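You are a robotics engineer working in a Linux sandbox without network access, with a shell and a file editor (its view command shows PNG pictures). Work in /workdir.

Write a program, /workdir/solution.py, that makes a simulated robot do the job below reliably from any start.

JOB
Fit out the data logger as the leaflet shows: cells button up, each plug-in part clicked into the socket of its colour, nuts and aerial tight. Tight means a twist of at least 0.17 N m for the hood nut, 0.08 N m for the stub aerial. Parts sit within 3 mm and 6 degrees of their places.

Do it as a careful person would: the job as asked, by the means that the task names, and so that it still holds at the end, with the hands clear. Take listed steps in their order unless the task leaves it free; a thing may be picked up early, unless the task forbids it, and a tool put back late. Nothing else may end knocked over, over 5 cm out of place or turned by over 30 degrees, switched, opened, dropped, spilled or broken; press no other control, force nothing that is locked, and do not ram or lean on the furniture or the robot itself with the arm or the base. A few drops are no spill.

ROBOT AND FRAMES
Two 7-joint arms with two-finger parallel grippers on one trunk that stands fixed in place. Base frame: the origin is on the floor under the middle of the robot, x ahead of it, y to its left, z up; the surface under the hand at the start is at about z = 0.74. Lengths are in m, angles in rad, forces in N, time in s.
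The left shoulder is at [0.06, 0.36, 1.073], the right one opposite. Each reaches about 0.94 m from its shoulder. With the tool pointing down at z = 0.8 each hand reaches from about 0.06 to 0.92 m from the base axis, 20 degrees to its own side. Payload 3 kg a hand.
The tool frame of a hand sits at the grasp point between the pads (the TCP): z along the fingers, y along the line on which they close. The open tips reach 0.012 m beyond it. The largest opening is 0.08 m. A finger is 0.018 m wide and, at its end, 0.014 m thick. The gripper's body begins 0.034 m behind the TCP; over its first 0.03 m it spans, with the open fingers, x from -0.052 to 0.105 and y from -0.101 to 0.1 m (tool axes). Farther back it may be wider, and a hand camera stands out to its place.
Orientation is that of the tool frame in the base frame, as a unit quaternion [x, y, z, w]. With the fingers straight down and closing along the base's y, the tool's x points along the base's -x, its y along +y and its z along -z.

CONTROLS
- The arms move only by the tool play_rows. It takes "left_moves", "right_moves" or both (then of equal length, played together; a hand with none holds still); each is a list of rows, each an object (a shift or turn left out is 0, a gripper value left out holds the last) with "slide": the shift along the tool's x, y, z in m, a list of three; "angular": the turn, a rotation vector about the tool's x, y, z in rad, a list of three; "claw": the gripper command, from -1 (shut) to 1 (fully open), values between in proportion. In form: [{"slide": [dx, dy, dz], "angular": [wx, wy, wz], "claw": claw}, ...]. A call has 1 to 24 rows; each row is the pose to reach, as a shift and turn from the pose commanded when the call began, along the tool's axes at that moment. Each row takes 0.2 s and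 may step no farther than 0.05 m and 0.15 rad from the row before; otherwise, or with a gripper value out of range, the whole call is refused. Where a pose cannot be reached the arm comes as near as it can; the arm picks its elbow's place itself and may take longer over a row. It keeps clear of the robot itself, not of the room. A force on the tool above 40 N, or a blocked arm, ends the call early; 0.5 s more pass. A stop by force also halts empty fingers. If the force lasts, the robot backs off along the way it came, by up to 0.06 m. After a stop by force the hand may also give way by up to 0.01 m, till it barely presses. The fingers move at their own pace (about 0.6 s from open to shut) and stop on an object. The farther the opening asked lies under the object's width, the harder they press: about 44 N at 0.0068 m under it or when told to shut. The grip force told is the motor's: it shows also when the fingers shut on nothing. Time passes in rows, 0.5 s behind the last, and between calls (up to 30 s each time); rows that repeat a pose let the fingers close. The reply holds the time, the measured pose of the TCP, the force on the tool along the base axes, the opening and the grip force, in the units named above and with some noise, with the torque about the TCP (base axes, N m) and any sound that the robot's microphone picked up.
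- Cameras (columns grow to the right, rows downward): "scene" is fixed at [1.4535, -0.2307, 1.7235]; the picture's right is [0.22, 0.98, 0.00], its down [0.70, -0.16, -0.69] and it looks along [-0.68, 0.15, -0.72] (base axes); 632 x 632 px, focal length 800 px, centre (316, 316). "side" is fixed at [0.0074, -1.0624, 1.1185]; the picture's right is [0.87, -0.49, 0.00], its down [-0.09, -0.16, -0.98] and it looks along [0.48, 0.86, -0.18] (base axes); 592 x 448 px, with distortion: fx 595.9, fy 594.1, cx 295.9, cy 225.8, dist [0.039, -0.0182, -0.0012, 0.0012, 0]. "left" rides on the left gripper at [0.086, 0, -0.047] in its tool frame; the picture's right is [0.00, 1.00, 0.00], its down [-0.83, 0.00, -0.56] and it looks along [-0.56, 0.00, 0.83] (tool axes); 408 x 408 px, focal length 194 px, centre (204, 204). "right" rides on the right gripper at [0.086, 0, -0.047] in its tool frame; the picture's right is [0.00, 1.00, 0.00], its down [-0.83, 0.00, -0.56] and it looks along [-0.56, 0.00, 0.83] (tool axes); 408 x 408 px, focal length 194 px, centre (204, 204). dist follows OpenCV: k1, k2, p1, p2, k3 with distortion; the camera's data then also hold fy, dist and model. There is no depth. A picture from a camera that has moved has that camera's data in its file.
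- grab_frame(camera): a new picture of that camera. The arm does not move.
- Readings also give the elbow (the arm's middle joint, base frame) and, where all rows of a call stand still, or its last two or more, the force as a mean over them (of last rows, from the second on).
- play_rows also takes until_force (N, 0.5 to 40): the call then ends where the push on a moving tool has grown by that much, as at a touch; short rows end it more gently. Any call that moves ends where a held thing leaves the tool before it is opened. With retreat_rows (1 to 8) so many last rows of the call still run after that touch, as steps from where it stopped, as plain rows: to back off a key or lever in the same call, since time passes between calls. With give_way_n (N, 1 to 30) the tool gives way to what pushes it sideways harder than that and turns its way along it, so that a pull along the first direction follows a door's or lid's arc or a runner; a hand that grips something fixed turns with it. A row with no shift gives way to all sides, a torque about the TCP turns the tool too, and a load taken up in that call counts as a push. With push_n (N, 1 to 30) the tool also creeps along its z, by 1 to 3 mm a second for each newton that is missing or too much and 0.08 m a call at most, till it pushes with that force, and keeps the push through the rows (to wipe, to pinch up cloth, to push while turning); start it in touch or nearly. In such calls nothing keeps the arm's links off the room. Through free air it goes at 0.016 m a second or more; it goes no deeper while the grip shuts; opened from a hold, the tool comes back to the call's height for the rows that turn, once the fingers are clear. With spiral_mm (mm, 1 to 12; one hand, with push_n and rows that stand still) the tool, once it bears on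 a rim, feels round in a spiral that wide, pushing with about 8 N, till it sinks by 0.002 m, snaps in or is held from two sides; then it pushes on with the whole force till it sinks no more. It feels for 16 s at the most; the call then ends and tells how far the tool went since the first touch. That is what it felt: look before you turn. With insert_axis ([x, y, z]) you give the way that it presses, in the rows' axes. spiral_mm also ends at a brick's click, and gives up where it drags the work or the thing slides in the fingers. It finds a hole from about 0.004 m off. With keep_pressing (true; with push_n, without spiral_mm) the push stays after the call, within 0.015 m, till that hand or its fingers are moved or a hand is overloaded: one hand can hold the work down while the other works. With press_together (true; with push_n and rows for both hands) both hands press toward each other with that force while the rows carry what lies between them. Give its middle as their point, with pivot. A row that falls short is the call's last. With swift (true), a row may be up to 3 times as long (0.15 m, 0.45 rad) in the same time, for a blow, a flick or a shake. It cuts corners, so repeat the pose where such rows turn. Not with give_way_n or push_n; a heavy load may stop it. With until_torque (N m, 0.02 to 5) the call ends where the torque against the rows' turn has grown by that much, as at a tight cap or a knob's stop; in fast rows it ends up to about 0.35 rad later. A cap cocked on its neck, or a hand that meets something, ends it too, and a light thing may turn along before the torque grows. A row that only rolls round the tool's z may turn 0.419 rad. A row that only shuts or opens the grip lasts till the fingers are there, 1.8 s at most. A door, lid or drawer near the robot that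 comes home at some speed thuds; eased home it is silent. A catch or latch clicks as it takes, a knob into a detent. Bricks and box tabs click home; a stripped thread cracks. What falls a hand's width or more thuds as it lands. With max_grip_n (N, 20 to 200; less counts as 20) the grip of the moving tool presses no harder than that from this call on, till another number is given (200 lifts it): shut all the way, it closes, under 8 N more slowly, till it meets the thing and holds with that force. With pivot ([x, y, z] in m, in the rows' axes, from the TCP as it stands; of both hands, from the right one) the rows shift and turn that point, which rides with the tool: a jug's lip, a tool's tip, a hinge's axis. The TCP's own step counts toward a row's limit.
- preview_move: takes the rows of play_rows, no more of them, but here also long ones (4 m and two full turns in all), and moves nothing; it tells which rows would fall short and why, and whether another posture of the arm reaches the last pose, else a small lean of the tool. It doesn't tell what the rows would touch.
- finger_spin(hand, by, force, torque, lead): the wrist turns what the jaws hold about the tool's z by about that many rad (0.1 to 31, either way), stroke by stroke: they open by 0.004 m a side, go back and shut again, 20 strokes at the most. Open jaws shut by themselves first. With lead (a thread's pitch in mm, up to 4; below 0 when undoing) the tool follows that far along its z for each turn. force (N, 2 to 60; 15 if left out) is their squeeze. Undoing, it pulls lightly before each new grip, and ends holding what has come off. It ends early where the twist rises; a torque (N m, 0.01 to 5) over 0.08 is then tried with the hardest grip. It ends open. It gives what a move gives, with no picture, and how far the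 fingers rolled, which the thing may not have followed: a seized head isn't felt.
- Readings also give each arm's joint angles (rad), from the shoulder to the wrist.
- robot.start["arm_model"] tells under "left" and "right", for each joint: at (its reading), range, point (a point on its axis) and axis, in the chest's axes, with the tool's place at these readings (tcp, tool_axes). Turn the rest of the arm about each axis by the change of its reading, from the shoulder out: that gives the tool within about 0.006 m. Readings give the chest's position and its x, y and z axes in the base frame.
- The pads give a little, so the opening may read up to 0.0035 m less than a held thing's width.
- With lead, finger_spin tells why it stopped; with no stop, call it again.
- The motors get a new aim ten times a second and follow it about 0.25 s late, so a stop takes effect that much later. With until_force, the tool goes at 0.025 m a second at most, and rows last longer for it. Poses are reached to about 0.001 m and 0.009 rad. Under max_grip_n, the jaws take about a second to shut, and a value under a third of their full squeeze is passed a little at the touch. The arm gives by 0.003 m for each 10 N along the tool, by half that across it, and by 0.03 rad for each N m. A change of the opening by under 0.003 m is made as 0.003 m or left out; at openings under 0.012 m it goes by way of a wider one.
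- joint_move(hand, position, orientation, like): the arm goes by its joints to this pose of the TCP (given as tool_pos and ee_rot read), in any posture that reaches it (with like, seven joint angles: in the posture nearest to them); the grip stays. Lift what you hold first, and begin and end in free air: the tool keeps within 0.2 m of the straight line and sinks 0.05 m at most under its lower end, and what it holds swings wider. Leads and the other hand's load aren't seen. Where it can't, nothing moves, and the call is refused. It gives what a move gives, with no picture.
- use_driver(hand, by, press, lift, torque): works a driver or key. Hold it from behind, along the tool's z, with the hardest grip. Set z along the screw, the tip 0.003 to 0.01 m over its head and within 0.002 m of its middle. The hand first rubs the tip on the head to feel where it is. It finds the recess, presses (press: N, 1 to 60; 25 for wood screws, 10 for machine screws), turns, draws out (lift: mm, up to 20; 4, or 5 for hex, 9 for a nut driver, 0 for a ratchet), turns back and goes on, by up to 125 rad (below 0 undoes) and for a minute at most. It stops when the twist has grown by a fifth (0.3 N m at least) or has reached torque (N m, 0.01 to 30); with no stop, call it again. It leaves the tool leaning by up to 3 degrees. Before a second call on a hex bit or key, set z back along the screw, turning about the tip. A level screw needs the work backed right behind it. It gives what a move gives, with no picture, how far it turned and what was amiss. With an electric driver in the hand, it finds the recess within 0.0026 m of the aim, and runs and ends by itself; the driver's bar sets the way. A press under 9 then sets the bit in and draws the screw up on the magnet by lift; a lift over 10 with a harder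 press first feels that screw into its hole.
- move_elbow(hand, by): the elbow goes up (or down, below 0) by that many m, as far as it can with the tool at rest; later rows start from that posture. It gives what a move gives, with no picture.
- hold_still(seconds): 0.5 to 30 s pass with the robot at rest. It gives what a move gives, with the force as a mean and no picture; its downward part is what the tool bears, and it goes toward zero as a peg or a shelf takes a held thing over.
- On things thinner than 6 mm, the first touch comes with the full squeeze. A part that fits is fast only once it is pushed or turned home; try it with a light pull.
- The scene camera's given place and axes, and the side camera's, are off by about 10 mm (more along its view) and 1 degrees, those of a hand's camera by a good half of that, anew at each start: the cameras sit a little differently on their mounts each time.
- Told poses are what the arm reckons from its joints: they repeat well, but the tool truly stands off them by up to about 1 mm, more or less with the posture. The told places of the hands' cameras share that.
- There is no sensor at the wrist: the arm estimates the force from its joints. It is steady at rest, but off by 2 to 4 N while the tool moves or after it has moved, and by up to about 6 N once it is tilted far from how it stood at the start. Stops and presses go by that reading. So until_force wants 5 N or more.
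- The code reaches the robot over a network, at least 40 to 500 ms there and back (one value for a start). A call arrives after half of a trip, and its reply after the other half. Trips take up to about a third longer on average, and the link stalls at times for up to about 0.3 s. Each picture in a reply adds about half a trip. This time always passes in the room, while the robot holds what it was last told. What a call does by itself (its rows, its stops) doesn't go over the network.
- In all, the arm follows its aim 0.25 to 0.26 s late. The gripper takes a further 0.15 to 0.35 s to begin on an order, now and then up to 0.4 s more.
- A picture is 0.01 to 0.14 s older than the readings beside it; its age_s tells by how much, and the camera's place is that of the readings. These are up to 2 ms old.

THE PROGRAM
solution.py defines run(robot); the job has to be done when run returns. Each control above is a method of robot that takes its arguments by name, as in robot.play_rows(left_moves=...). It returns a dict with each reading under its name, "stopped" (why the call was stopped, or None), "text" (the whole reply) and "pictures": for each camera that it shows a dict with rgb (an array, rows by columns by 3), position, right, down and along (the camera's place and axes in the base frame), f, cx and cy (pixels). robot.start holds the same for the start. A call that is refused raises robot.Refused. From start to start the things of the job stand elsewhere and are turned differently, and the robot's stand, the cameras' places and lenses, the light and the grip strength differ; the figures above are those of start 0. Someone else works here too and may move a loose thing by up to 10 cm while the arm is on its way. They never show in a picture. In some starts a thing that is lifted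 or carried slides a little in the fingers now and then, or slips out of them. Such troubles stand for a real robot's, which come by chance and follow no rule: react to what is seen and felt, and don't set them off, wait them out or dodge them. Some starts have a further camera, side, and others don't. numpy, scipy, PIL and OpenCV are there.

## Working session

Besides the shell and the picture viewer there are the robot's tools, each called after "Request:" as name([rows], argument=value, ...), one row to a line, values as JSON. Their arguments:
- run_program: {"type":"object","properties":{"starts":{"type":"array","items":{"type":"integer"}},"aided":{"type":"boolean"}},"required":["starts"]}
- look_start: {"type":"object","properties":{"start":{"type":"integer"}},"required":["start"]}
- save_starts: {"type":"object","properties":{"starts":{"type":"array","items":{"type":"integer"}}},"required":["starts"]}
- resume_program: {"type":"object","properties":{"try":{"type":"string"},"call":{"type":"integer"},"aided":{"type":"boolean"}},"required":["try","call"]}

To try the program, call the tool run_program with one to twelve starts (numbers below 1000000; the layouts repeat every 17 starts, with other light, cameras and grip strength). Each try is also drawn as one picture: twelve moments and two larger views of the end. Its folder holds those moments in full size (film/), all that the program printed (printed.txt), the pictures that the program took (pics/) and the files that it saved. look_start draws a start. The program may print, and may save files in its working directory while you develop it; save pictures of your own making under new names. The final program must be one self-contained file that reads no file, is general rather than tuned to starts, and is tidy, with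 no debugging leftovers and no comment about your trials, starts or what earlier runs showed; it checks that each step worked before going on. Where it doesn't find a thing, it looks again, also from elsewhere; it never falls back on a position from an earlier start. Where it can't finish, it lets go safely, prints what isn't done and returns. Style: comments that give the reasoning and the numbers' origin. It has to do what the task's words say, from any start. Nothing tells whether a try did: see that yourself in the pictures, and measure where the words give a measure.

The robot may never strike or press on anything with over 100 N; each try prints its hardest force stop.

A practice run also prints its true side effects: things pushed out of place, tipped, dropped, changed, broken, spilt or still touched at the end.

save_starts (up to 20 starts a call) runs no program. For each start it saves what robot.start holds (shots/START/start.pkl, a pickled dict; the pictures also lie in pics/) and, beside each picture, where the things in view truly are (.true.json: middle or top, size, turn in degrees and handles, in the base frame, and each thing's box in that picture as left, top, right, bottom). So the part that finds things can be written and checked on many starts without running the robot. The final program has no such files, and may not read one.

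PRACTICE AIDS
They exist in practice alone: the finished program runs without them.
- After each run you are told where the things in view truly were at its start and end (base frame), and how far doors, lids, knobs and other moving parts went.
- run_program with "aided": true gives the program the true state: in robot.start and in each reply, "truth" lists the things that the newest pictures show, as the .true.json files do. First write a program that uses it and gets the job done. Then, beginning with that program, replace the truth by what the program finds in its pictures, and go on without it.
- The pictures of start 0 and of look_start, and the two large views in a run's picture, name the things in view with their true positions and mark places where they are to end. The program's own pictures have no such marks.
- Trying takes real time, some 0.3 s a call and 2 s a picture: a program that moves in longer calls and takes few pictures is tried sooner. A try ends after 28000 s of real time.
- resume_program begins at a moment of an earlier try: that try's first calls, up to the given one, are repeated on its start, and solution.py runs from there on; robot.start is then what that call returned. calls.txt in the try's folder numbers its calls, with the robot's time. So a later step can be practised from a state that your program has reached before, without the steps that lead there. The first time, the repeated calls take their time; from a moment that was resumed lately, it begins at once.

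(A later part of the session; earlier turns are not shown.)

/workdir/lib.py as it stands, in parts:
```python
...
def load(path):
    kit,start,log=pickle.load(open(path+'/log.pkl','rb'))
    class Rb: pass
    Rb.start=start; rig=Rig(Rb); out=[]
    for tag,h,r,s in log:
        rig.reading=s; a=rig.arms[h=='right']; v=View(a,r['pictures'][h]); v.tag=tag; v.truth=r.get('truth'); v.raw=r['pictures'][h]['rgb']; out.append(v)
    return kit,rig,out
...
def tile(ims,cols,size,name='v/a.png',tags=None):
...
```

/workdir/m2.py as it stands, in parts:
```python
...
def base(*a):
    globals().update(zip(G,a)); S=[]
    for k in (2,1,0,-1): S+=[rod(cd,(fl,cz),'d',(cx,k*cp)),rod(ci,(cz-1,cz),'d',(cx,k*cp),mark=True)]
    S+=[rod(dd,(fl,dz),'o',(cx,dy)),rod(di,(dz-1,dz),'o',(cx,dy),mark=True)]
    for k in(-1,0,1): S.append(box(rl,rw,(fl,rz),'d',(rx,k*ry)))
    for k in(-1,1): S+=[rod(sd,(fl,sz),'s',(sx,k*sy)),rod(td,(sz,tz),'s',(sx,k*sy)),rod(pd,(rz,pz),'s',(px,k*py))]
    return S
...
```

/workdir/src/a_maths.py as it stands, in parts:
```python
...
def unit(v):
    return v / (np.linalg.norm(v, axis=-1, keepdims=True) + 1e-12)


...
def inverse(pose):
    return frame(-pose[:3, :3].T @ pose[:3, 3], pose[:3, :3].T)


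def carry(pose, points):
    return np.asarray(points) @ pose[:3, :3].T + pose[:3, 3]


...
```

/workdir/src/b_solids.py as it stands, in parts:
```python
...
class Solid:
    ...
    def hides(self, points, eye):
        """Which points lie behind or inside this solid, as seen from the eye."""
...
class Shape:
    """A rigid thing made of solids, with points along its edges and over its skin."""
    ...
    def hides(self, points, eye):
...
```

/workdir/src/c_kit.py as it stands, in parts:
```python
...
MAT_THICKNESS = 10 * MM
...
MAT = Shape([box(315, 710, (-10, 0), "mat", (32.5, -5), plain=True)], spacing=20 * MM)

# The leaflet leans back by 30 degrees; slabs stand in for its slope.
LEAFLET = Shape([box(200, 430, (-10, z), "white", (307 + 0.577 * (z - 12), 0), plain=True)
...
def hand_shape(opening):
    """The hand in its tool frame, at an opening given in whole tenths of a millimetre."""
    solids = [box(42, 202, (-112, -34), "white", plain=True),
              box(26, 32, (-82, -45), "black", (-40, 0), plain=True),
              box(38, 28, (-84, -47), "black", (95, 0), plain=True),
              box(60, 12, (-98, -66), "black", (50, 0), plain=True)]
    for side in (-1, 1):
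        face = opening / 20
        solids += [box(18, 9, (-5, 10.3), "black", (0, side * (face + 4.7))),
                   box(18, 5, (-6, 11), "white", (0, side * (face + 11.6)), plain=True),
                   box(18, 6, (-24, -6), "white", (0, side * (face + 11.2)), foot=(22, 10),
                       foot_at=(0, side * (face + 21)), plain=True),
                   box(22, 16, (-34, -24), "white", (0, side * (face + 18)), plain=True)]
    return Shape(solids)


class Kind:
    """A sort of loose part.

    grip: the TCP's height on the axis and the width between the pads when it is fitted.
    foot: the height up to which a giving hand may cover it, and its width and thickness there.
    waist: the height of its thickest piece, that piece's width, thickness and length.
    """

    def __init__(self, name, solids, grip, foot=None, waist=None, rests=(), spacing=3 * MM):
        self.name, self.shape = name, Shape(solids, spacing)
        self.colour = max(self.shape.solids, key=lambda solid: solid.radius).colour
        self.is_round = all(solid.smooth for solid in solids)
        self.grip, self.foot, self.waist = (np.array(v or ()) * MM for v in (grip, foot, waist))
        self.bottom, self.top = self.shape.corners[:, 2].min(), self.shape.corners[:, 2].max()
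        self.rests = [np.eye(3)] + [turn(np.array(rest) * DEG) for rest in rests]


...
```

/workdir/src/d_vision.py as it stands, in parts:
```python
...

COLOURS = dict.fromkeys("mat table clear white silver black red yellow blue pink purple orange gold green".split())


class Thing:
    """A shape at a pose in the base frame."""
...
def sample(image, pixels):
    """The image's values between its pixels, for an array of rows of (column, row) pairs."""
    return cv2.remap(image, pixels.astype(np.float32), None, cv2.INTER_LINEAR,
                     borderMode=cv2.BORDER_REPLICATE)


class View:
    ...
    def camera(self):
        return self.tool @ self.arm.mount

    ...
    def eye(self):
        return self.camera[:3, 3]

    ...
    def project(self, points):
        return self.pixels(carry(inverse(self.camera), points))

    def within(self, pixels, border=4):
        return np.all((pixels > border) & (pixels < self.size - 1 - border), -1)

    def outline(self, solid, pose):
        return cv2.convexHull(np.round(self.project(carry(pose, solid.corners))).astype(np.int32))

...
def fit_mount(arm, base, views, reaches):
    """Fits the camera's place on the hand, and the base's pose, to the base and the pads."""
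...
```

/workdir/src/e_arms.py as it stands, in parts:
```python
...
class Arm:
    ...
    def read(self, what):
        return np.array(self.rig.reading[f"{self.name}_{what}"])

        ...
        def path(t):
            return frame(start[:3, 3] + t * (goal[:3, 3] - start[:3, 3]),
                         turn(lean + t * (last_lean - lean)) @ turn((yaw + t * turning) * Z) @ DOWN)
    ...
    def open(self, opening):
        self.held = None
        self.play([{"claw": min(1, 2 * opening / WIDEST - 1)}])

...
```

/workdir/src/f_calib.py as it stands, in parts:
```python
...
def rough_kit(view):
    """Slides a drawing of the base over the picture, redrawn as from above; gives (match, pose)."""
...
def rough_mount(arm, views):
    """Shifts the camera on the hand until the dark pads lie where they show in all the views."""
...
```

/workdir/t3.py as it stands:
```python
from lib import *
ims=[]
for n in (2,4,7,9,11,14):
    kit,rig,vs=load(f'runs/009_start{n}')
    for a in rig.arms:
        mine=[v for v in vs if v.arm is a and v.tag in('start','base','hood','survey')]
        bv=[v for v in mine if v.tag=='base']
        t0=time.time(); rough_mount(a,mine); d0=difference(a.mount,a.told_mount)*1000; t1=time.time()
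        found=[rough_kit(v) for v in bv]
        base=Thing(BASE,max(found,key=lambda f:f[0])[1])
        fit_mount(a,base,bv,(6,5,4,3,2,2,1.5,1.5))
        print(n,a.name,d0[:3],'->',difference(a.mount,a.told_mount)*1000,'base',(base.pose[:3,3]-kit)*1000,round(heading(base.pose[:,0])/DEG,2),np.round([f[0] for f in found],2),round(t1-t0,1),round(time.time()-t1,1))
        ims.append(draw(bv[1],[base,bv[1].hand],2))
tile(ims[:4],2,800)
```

```bash
cd /workdir; python - <<'E'
s=open('src/c_kit.py').read()
s=s.replace('''    solids = [box(42, 202, (-112, -34), "white", plain=True),
              box(26, 32, (-82, -45), "black", (-40, 0), plain=True),
              box(38, 28, (-84, -47), "black", (95, 0), plain=True),
              box(60, 12, (-98, -66), "black", (50, 0), plain=True)]
''','''    solids = [box(42, 202, (-112, -34), "white", plain=True)]
''')
s=s.replace('''class Kind:''','''# What else rides on the hand, out of its camera's sight: a cable box, the camera and its bracket.
HAND_BACK = Shape([box(26, 32, (-82, -45), "black", (-40, 0), plain=True),
                   box(38, 28, (-84, -45), "black", (95, 0), plain=True),
                   box(60, 12, (-98, -66), "black", (50, 0), plain=True)])


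class Kind:''')
open('src/c_kit.py','w').write(s)
E
python t3.py
```

```text
2 left [-3.5 -2.  11.5] -> [-4.05 -2.74 11.82 -0.08  0.25 -8.21] base [0.09 0.2  0.37] 0.09 [0.54 0.49 0.53 0.47] 0.1 0.8
2 right [ 0.  -0.5 -0.5] -> [-0.15 -0.81 -0.2  -4.31 -0.51 -0.89] base [-0.15  0.49  0.54] 0.1 [0.4  0.46 0.48] 0.1 0.6
4 left [ 11.   -5.5 -11.5] -> [ 10.68  -6.05 -11.78  -3.87   2.92  -0.25] base [-0.42 -0.07  0.06] 0.03 [0.53 0.49 0.53 0.47] 0.1 0.8
4 right [ 4.5  1.  -9. ] -> [  4.42  -0.1   -8.28   0.82  -7.14 -11.39] base [ 0.19 -0.23  0.9 ] 0.37 [0.43 0.49 0.49] 0.1 0.6
7 left [  2.5   2.5 -13. ] -> [  2.74   2.29 -11.9    4.13  -9.69  -4.63] base [0.45 0.52 0.75] 0.29 [0.5  0.49 0.51 0.43] 0.1 0.8
7 right [ 5.  -1.5  0. ] -> [ 4.95 -0.65  0.45  2.87 -1.96  5.01] base [ 0.04 -0.54  0.44] 0.14 [0.44 0.48 0.48] 0.1 0.6
9 left [3.5 6.  7.5] -> [ 3.31  6.23  8.08 -3.91 -2.27  3.03] base [0.15 0.17 0.09] 0.04 [0.56 0.52 0.53 0.44] 0.1 0.8
9 right [ 6.   7.5 -6. ] -> [  5.54   6.2   -6.23  -4.36   2.38 -10.86] base [ 0.73 -0.2  -0.05] 0.16 [0.42 0.47 0.48] 0.1 0.6
11 left [-1.5 -0.5 -4.5] -> [-2.24 -0.   -4.9   4.42  4.63 -0.59] base [ 0.24 -0.33  0.66] 0.02 [0.52 0.5  0.5  0.45] 0.1 0.8
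11 right [ 0.  -3.   0.5] -> [-0.09 -2.36  0.67 12.21  1.72 -3.33] base [-0.23 -0.38 -0.03] -0.16 [0.44 0.5  0.53] 0.1 0.6
14 left [  6.5   0.5 -13. ] -> [  6.35   1.08 -12.15  -1.61  -4.99   6.7 ] base [-0.24  0.07  0.49] 0.08 [0.54 0.52 0.53 0.48] 0.1 0.8
14 right [-0.5  2.   0. ] -> [-0.71  1.84  1.24 -2.82 -6.67  0.61] base [-0.22  0.4   0.31] 0.21 [0.47 0.54] 0.1 0.4
```

View /workdir/v/a.png

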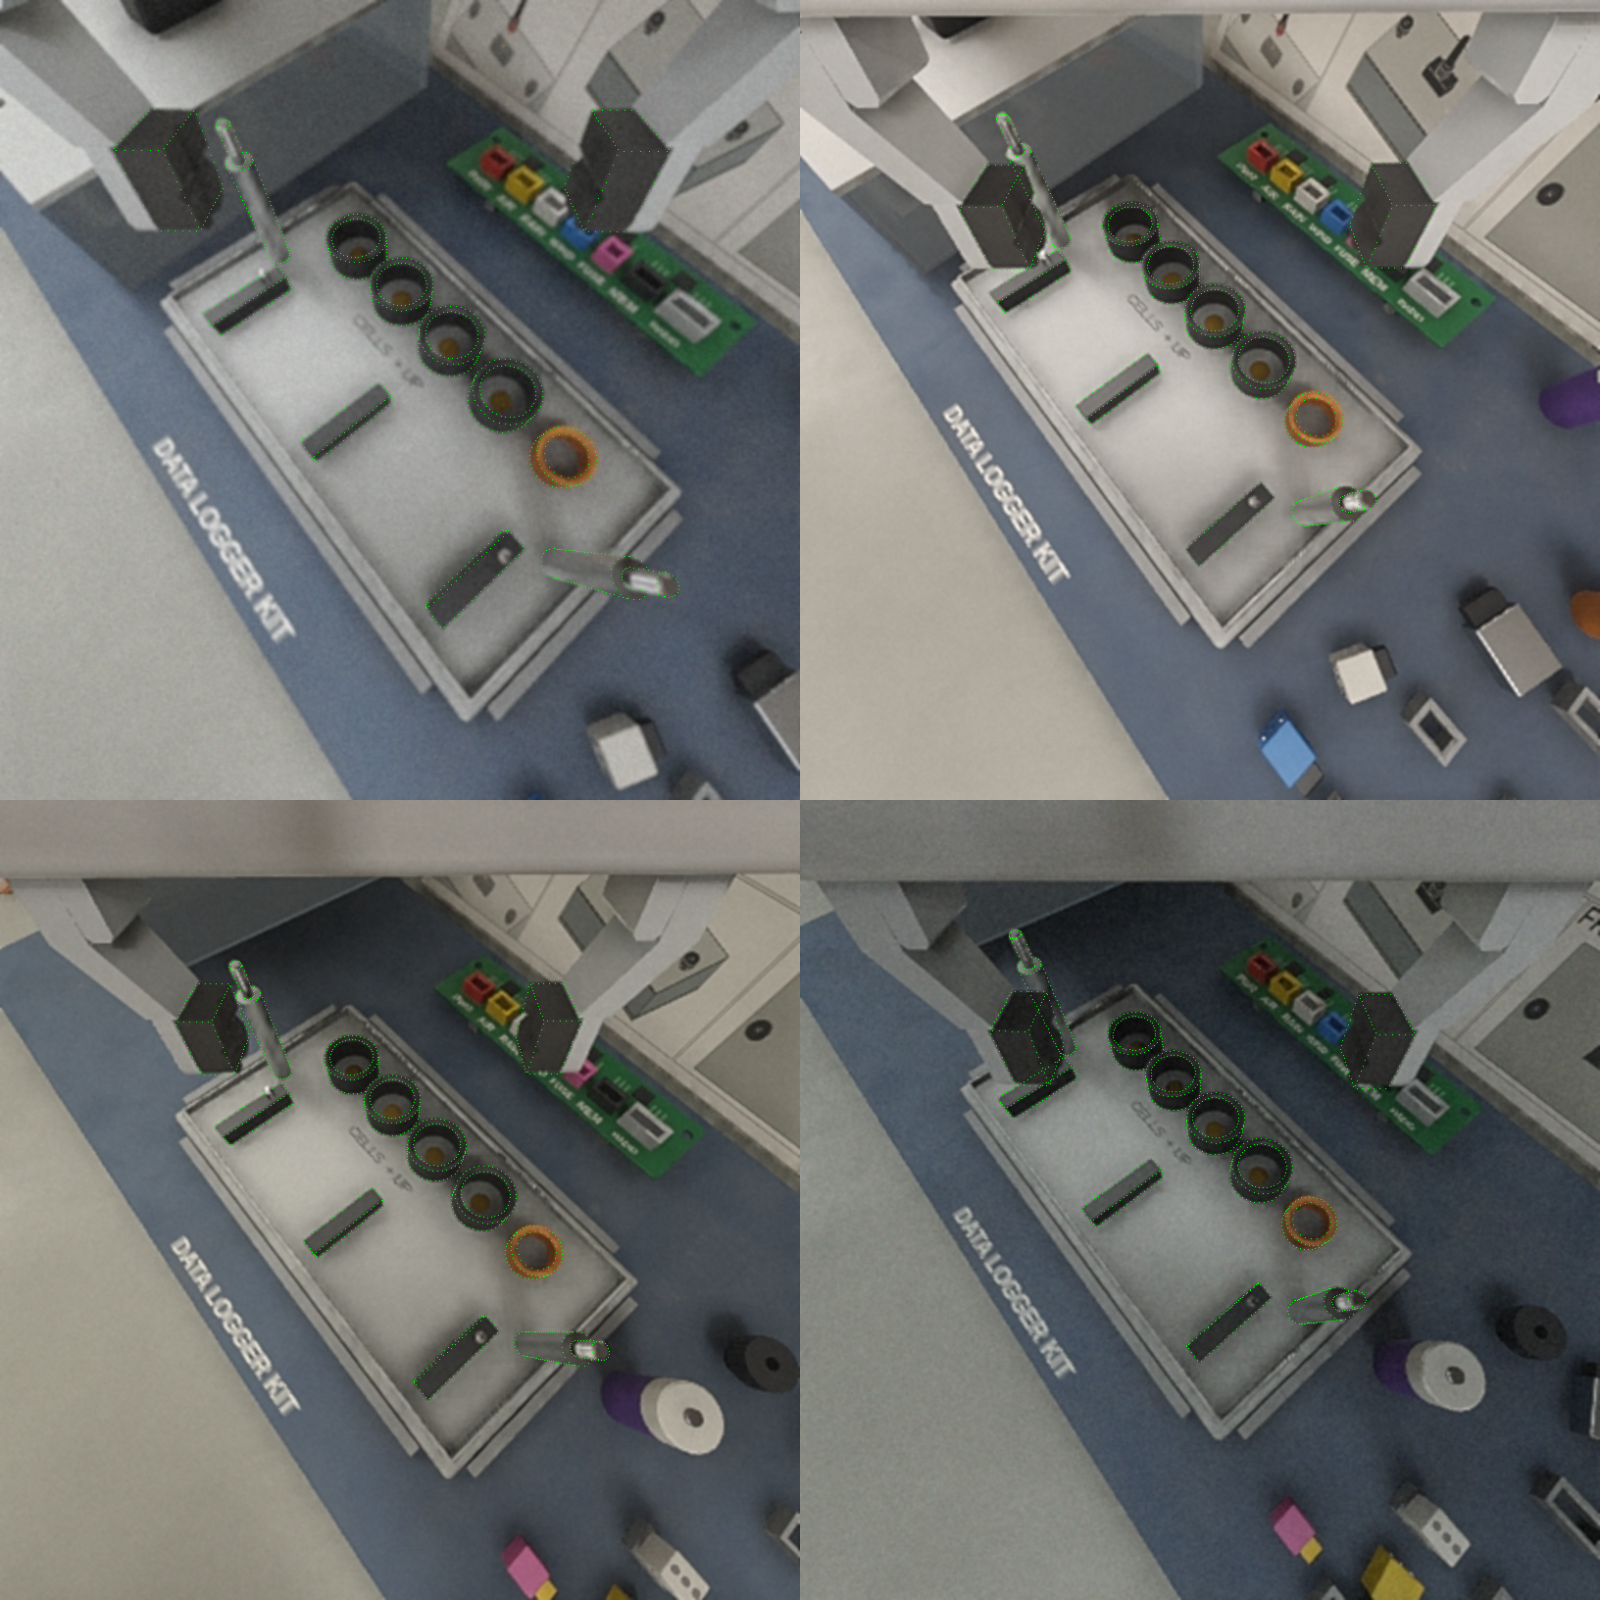

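```bash
cd /workdir; cat >> lib.py <<'E'
def calibrated(n,run='009'):
    import os
    kit,rig,vs=load(f'/workdir/runs/{run}_start{n}')
    f=f'/workdir/v/cal_{run}_{n}.pkl'
    if not os.path.exists(f):
        out=[]
        for a in rig.arms:
            mine=[v for v in vs if v.arm is a and v.tag in('start','base','hood','survey')]
            bv=[v for v in mine if v.tag=='base']
            rough_mount(a,mine); base=Thing(BASE,max([rough_kit(v) for v in bv],key=lambda f:f[0])[1])
            fit_mount(a,base,bv,(6,5,4,3,2,2,1.5,1.5)); out.append((a.mount,base.pose))
        pickle.dump(out,open(f,'wb'))
    out=pickle.load(open(f,'rb'))
    for a,o in zip(rig.arms,out): a.mount=o[0]
    rig.kit=out[0][1]
    return kit,rig,vs
E
cat > t4.py <<'E'
from lib import *
for n in (2,4,7,9,11,14):
    kit,rig,vs=calibrated(n)
    print(n,[ (t['name'][:4],t['tilt']) for t in rig.robot.start['truth']].__len__())
    for a in rig.arms:
        rows=[]
        for v in vs:
            if v.arm is not a: continue
            out=[]
            for P in (np.array([(x,y,0) for x in np.arange(-120,185,10) for y in np.arange(-355,170,10) if abs(y)>150 or abs(x)>90])*MM, np.array([(x,y,-10) for x in np.arange(-400,400,10) for y in np.arange(-550,100,10) if y<-370 or x<-135])*MM):
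                W=P+kit; px=v.project(W); ok=v.within(px)&~v.hand.hides(W,v.eye)
                out.append(np.median(sample(v.rgb,px[ok][None])[0],0) if ok.sum()>30 else np.full(3,np.nan))
            rows.append(np.r_[out[0],out[1]])
        rows=np.array(rows); L=np.log(rows)
        print(' ',a.name,'mat',np.nanmedian(rows[:,:3],0),'tab',np.nanmedian(rows[:,3:],0),'lum sd',np.nanstd(L[:,1]).round(2),np.nanstd(L[:,4]).round(2),'mat/tab',np.nanmedian(L[:,:3]-L[:,3:],0))
        if n==4: print(rows[:,1],rows[:,4])
E
python t4.py
```

```text
2 16
  left mat [67.85 76.91 82.83] tab [161.4  160.77 153.6 ] lum sd 0.02 0.06 mat/tab [-0.86 -0.75 -0.6 ]
  right mat [80.95 86.39 94.92] tab [165.81 160.28 147.47] lum sd 0.13 0.08 mat/tab [-0.75 -0.64 -0.46]
4 16
  left mat [64.02 69.49 73.99] tab [153.62 149.92 136.  ] lum sd 0.07 0.03 mat/tab [-0.89 -0.79 -0.66]
[59.75 69.49 71.99 64.17 69.12 72.15 74.3 ] [148.29 147.92 151.54 145.28 153.76 158.47    nan]
  right mat [51.86 59.52 65.61] tab [115.3  116.9  108.07] lum sd 0.11 0.1 mat/tab [-0.77 -0.67 -0.48]
[51.99 69.3  59.17 58.34 63.69 67.23 60.61 56.82 59.86 68.29 61.31 67.07 64.77 57.66 60.87 48.92 55.13 53.88 66.27 55.67 46.28 55.81] [114.51 144.67 135.42 137.91 135.77 129.24 110.83 117.36 116.87 151.54 113.84 123.06 121.35 107.99 116.6  119.46 106.34 106.2  116.93 108.82 110.59 106.35]
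7 16
  left mat [69.52 78.55 88.15] tab [150.41 150.97 144.14] lum sd 0.06 0.05 mat/tab [-0.73 -0.6  -0.45]
  right mat [67.17 74.21 83.57] tab [140.69 140.07 132.06] lum sd 0.13 0.1 mat/tab [-0.76 -0.66 -0.44]
9 16
  left mat [ 92.98 107.41 118.22] tab [195.26 194.62 188.73] lum sd 0.08 0.06 mat/tab [-0.74 -0.61 -0.46]
  right mat [ 86.21  98.01 112.89] tab [165.56 166.95 161.17] lum sd 0.05 0.08 mat/tab [-0.66 -0.55 -0.36]
11 16
  left mat [ 88.16 101.71 110.07] tab [202.52 205.5  195.14] lum sd 0.06 0.07 mat/tab [-0.78 -0.68 -0.53]
  right mat [80.59 87.84 95.72] tab [164.58 161.4  147.36] lum sd 0.09 0.07 mat/tab [-0.72 -0.61 -0.45]
14 16
  left mat [59.49 71.94 79.97] tab [145.01 149.41 145.08] lum sd 0.07 0.05 mat/tab [-0.84 -0.7  -0.54]
  right mat [71.85 79.28 93.8 ] tab [143.15 142.7  134.77] lum sd 0.05 0.05 mat/tab [-0.67 -0.57 -0.35]
```

```bash
cd /workdir; cat > t5.py <<'E'
from lib import *
import collections
P1=np.array([(x,y,0) for x in np.arange(-120,185,10) for y in np.arange(-355,170,10) if abs(y)>150 or abs(x)>90])*MM
P2=np.array([(x,y,-10) for x in np.arange(-400,400,10) for y in np.arange(-550,100,10) if y<-370 or x<-135])*MM
S=collections.defaultdict(list)
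for n in (2,4,7,9,11,14):
    kit,rig,vs=calibrated(n)
    truth=rig.robot.start['truth']
    for v in vs:
        if v.tag not in('survey','close'): continue
        L=np.log(v.rgb+8); ref=[]
        for P,nom in((P1,(-.70,-.60,-.42)),(P2,(0,0,0))):
            W=P+kit; px=v.project(W); ok=v.within(px)&~v.hand.hides(W,v.eye)
            if ok.any(): ref.append(sample(L,px[ok][None])[0]-nom)
        r=np.median(np.vstack(ref),0)
        for nm,x in zip(('mat','table'),ref): S[nm]+=list(x[::20]-r+((-.70,-.60,-.42) if nm=='mat' else 0))
        k=0
        for t in truth:
            nm=t['name']
            if nm=='terminal plug': nm=['red','yellow','white','blue'][k]; k+=1
            c=np.array(t['centre'])[None]
            if nm=='lithium cell' or 'canister' in nm:
                if t['tilt']<10:
                    top=c+[0.008,0,t['size'][2]/2]; px=v.project(top)
                    if v.within(px)[0] and not v.hand.hides(top,v.eye)[0]: S[nm+' top'].append(sample(L,px[None])[0,0]-r)
                    c=c-[0,0,0.012]
            px=v.project(c)
            if v.within(px)[0] and not v.hand.hides(c,v.eye)[0]: S[nm].append(sample(L,px[None])[0,0]-r)
T=np.array([[1/3,1/3,1/3],[1,-1,0],[-.5,-.5,1]])
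for k,x in S.items():
    x=np.array(x)@T.T; print(f'{k:24}',len(x),np.percentile(x[:,0],[5,50,95]),np.percentile(x[:,1],[10,50,90]),np.percentile(x[:,2],[10,50,90]))
E
python t5.py
```

```text
mat                      3311 [-1.11 -0.55 -0.17] [-0.13 -0.1  -0.  ] [0.06 0.23 0.27]
table                    4041 [-0.59 -0.01  0.16] [-0.01 -0.    0.01] [-0.02  0.    0.02]
lithium cell             356 [-1.04 -0.72 -0.08] [0.18 0.27 0.29] [0.38 0.5  0.54]
desiccant canister top   63 [-0.35  0.07  0.28] [-0.01  0.    0.04] [0.02 0.04 0.11]
desiccant canister       94 [-0.95 -0.44  0.02] [0.29 0.42 0.47] [-0.92 -0.79 -0.53]
circuit board            41 [-1.13 -0.71 -0.3 ] [-0.43 -0.28  0.27] [0.21 0.56 0.66]
red                      50 [-0.64 -0.45 -0.15] [0.65 0.79 0.88] [-0.5  -0.42 -0.33]
yellow                   52 [-0.5  -0.2   0.11] [0.11 0.12 0.13] [-1.24 -0.9  -0.7 ]
white                    54 [-0.23  0.23  0.38] [-0.    0.    0.01] [0.01 0.02 0.04]
blue                     42 [-0.85 -0.18  0.04] [-0.53 -0.41 -0.29] [0.46 0.56 0.65]
blade fuse               46 [-0.7  -0.06  0.2 ] [0.37 0.46 0.56] [-0.21  0.09  0.12]
memory module            57 [-1.19 -0.79 -0.4 ] [-0.03 -0.01  0.  ] [0.05 0.07 0.09]
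radio module             94 [-0.52 -0.26  0.11] [-0.01  0.    0.02] [-0.01  0.02  0.05]
hood nut                 193 [-1.46 -1.11 -0.75] [-0.03 -0.01  0.01] [0.05 0.07 0.1 ]
lithium cell top         289 [-0.19  0.05  0.25] [-0.    0.01  0.02] [-0.01  0.01  0.03]
```

```bash
cd /workdir; python - <<'E'
s=open('src/d_vision.py').read()
s=s.replace('''COLOURS = dict.fromkeys("mat table clear white silver black red yellow blue pink purple orange gold green".split())

''','''# Each material in logarithms, against the bare table beside it: brightness, its spread,
# redness (red over green) and blueness (blue over the other two). Measured in close-ups.
COLOURS = {"mat": (-0.6, 0.16, -0.1, 0.22), "table": (-0.02, 0.1, 0, 0), "clear": (-0.5, 0.6, -0.03, 0.08),
           "white": (0.05, 0.22, 0, 0.02), "silver": (-0.25, 0.35, 0, 0.02), "black": (-1.1, 0.3, -0.01, 0.06),
           "red": (-0.5, 0.3, 0.78, -0.42), "yellow": (-0.25, 0.3, 0.12, -0.92),
           "blue": (-0.25, 0.3, -0.41, 0.56), "pink": (-0.15, 0.3, 0.46, 0.09),
           "purple": (-0.75, 0.3, 0.27, 0.48), "orange": (-0.45, 0.3, 0.42, -0.77),
           "gold": (-0.1, 0.4, 0.15, -0.6), "green": (-0.75, 0.3, -0.6, -0.05)}

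''')
open('src/d_vision.py','w').write(s)
E
cat > src/g_search.py <<'E'


# ---------------------------------------------------------------- finding the loose parts

TONES = np.array([[1 / 3, 1 / 3, 1 / 3], [1, -1, 0], [-0.5, -0.5, 1]], np.float32)
NAMES = list(COLOURS)
GREYS = [NAMES.index(name) for name in ("clear", "white", "silver", "black")]
EDGE_WORTH = 4 * MM   # a length of edge counts as much as a strip of colour this wide


def misfit(tones, name):
    """Negative log-likelihood of each pixel under a colour, with a long tail."""
    light, spread_of_light, *tint = COLOURS[name]
    depth = np.hypot(*tint)
    hue = np.array(tint, np.float32) / depth if depth else np.array([0, 1], np.float32)
    # Shading and gloss change how deep a colour is much more than its hue.
    sigmas = spread_of_light, 0.035 + 0.17 * depth, 0.025 + 0.06 * depth
    squares = (((tones[..., 0] - light) / sigmas[0]) ** 2
               + ((tones[..., 1:] @ hue - depth) / sigmas[1]) ** 2
               + ((tones[..., 1] * hue[1] - tones[..., 2] * hue[0]) / sigmas[2]) ** 2)
    return 4.5 * np.log1p(squares / 6) + np.log(np.prod(sigmas))


def ground_height(kit, points):
    """The height of the mat or the table under these points."""
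    local = carry(inverse(kit), points) * (1, 1, 0) - 5 * MM * Z
    return kit[2, 3] - MAT_THICKNESS * (MAT.gap(local) > 0)


class Evidence:
    """How much each pixel of a view speaks for (up to 1) or against (-1) each colour and edge."""

    def __init__(self, view, kit):
        self.view = view
        width, height = view.size
        pixels = np.dstack(np.meshgrid(np.arange(width), np.arange(height)))
        rays = np.dstack([(pixels - view.centre) / view.f, np.ones((height, width))])
        rays = rays @ view.camera[:3, :3].T
        ground = view.eye + rays * (kit[2, 3] - view.eye[2]) / np.minimum(rays[..., 2:], -1e-3)
        on_mat = np.uint8(ground_height(kit, ground) == kit[2, 3])
        on_table = TABLE.gap(carry(inverse(kit), ground) - 15 * MM * Z) < 0
        hand = self.covered(view.hand)
        tones = self.tones(on_mat > 0, on_table & ~hand)
        misfits = np.dstack([misfit(tones, name) for name in NAMES])
        near = np.ones((7, 7), np.uint8)
        bare = np.minimum(misfits[..., 0] + 9 * cv2.erode(1 - on_mat, near),
                          misfits[..., 1] + 9 * cv2.erode(on_mat, near))
        rival = np.minimum(bare, misfits[..., 3:].min(2) + 2)
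        self.colours = np.tanh((rival[..., None] - misfits) / 2).astype(np.float32)
        # Structure tensor, scaled so that a clear edge gives 1 across itself and 0 along itself.
        dx, dy = (cv2.Sobel(tones, cv2.CV_32F, *order, scale=1 / 8) for order in ((1, 0), (0, 1)))
        tensor = np.dstack([np.sum(a * b, 2) for a, b in ((dx, dx), (dx, dy), (dy, dy))])
        tensor /= tensor[..., :1] + tensor[..., 2:] + 0.05 ** 2
        self.edges = cv2.GaussianBlur(tensor, (0, 0), 0.8) - np.float32([0.3, 0, 0.3])
        self.open = ~hand & view.within(pixels, 1)
        self.colours[~on_table] = np.minimum(self.colours[~on_table], 0)

    def tones(self, on_mat, on_table):
        """The picture's tones with the camera's cast, the exposure and soft shadows taken out."""
        tones = np.log(self.view.rgb + 8) @ TONES.T
        expected = np.where(on_mat[..., None], np.delete(COLOURS["mat"], 1), 0)
        offsets, arm = (tones - expected).astype(np.float32), self.view.arm
        if on_table.mean() > 0.2:
            arm.light = np.median(offsets[on_table], 0)
        offsets -= arm.light
        bare = on_table & np.all(abs(offsets) < (0.5, 0.06, 0.08), 2)
        sums = np.dstack([offsets * bare[..., None], bare]).astype(np.float32)
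        sums = cv2.GaussianBlur(cv2.resize(sums, (51, 51), interpolation=cv2.INTER_AREA), (0, 0), 3)
        shade = cv2.resize(sums[..., :3] / (sums[..., 3:] + 0.02), tones.shape[1::-1])
        return tones - arm.light - shade

    def covered(self, thing, margin=2):
        mask = np.zeros(self.view.size[::-1], np.uint8)
        for solid in thing.shape.solids:
            cv2.fillConvexPoly(mask, self.view.outline(solid, thing.pose), 1)
        return cv2.dilate(mask, np.ones((2 * margin + 1,) * 2, np.uint8)) > 0

    def explain(self, thing, hides):
        """Takes a known thing out of the evidence; one that may hide parts takes out all of it."""
        mask = self.covered(thing)
        if hides:
            self.open &= ~mask
        else:
            own = GREYS + [NAMES.index(solid.colour) for solid in thing.shape.solids]
            ceiling = np.ones(len(NAMES), np.float32)
            ceiling[own] = 0
            self.colours[mask] = np.minimum(self.colours[mask], ceiling)
            self.edges[mask] *= 0.3

    def lookup(self, pixels):
        """Flat indices of the pixels, and which of them can be seen."""
        column, row = np.moveaxis(np.clip(pixels + 0.5, 0, self.view.size - 1).astype(int), -1, 0)
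        index = row * self.view.size[0] + column
        return index, self.open.ravel()[index]

    def score(self, shape, poses):
        """For each pose: the area that speaks for the shape there, and all the area in sight."""
        view = self.view
        skins, areas, edges, lengths = shape.aspects
        local = inverse(view.camera) @ poses
        axes, places = local[:, :3, :3].transpose(0, 2, 1), local[:, None, :3, 3]
        aspect = np.argmax(-(axes @ places.transpose(0, 2, 1))[..., 0] @ DIRECTIONS.T, 1)
        skin, edge = skins[aspect], edges[aspect]
        index, seen = self.lookup(view.pixels(shape.skin[0][skin] @ axes + places))
        colour = self.colours.reshape(-1, len(NAMES))[index, shape.skin[3][skin]]
        total, whole = (areas[aspect] * np.sum(seen * value, 1) for value in (colour, 1))
        points = shape.points[edge] @ axes + places
        pixels = view.pixels(points)
        along = unit(view.pixels(points + 0.1 * MM * shape.tangents[edge] @ axes) - pixels)
        index, seen = self.lookup(pixels)
        xx, xy, yy = np.moveaxis(self.edges.reshape(-1, 3)[index], -1, 0)
        across = xx * along[..., 1] ** 2 - 2 * xy * along[..., 0] * along[..., 1] + yy * along[..., 0] ** 2
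        worth = lengths[aspect] * EDGE_WORTH
        nearness = 0.2 / np.maximum(np.linalg.norm(places[:, 0], axis=1), 0.1)
        return nearness * np.array([total + worth * np.sum(seen * across, 1),
                                    whole + worth * np.sum(seen, 1)])
E
python - <<'E'
s=open('/workdir/src/c_kit.py').read()
s=s.replace('''# The leaflet leans''','''TABLE = Shape([box(810, 1260, (-40, -10), "table", (-5, 70), plain=True)])

# The leaflet leans''')
open('/workdir/src/c_kit.py','w').write(s)
E
cat > t6.py <<'E'
from lib import *
kit,rig,vs=calibrated(int(sys.argv[1]))
ims=[]
pal=dict(white=(255,255,255),silver=(150,150,150),black=(0,0,0),red=(0,0,255),yellow=(0,255,255),blue=(255,100,0),pink=(200,100,255),purple=(160,0,120),orange=(0,130,255),gold=(0,180,180),green=(0,160,0))
for v in [v for v in vs if v.tag=='survey'][1:5:3]+[v for v in vs if v.tag=='close'][0:9:4]:
    t0=time.time(); e=Evidence(v,rig.kit); t=time.time()-t0
    im=np.full((408,408,3),(90,130,90),float)
    c=e.colours[...,3:]; k=c.argmax(2); w=np.clip(c.max(2),0,1)[...,None]
    im=im*(1-w)+w*np.array([pal[n] for n in NAMES[3:]])[k]; im[~e.open]=(60,60,120)
    ims+=[v.raw[::-1,::-1,::-1],im[::-1,::-1].astype(np.uint8),np.clip((e.edges[...,0]+e.edges[...,2]+0.6)*255,0,255).astype(np.uint8)[::-1,::-1]]
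print(t)
tile([ims[3*i+j] for j in range(3) for i in range(4)],4,408)
E
python t6.py 4
```

```text
0.11834907531738281
```

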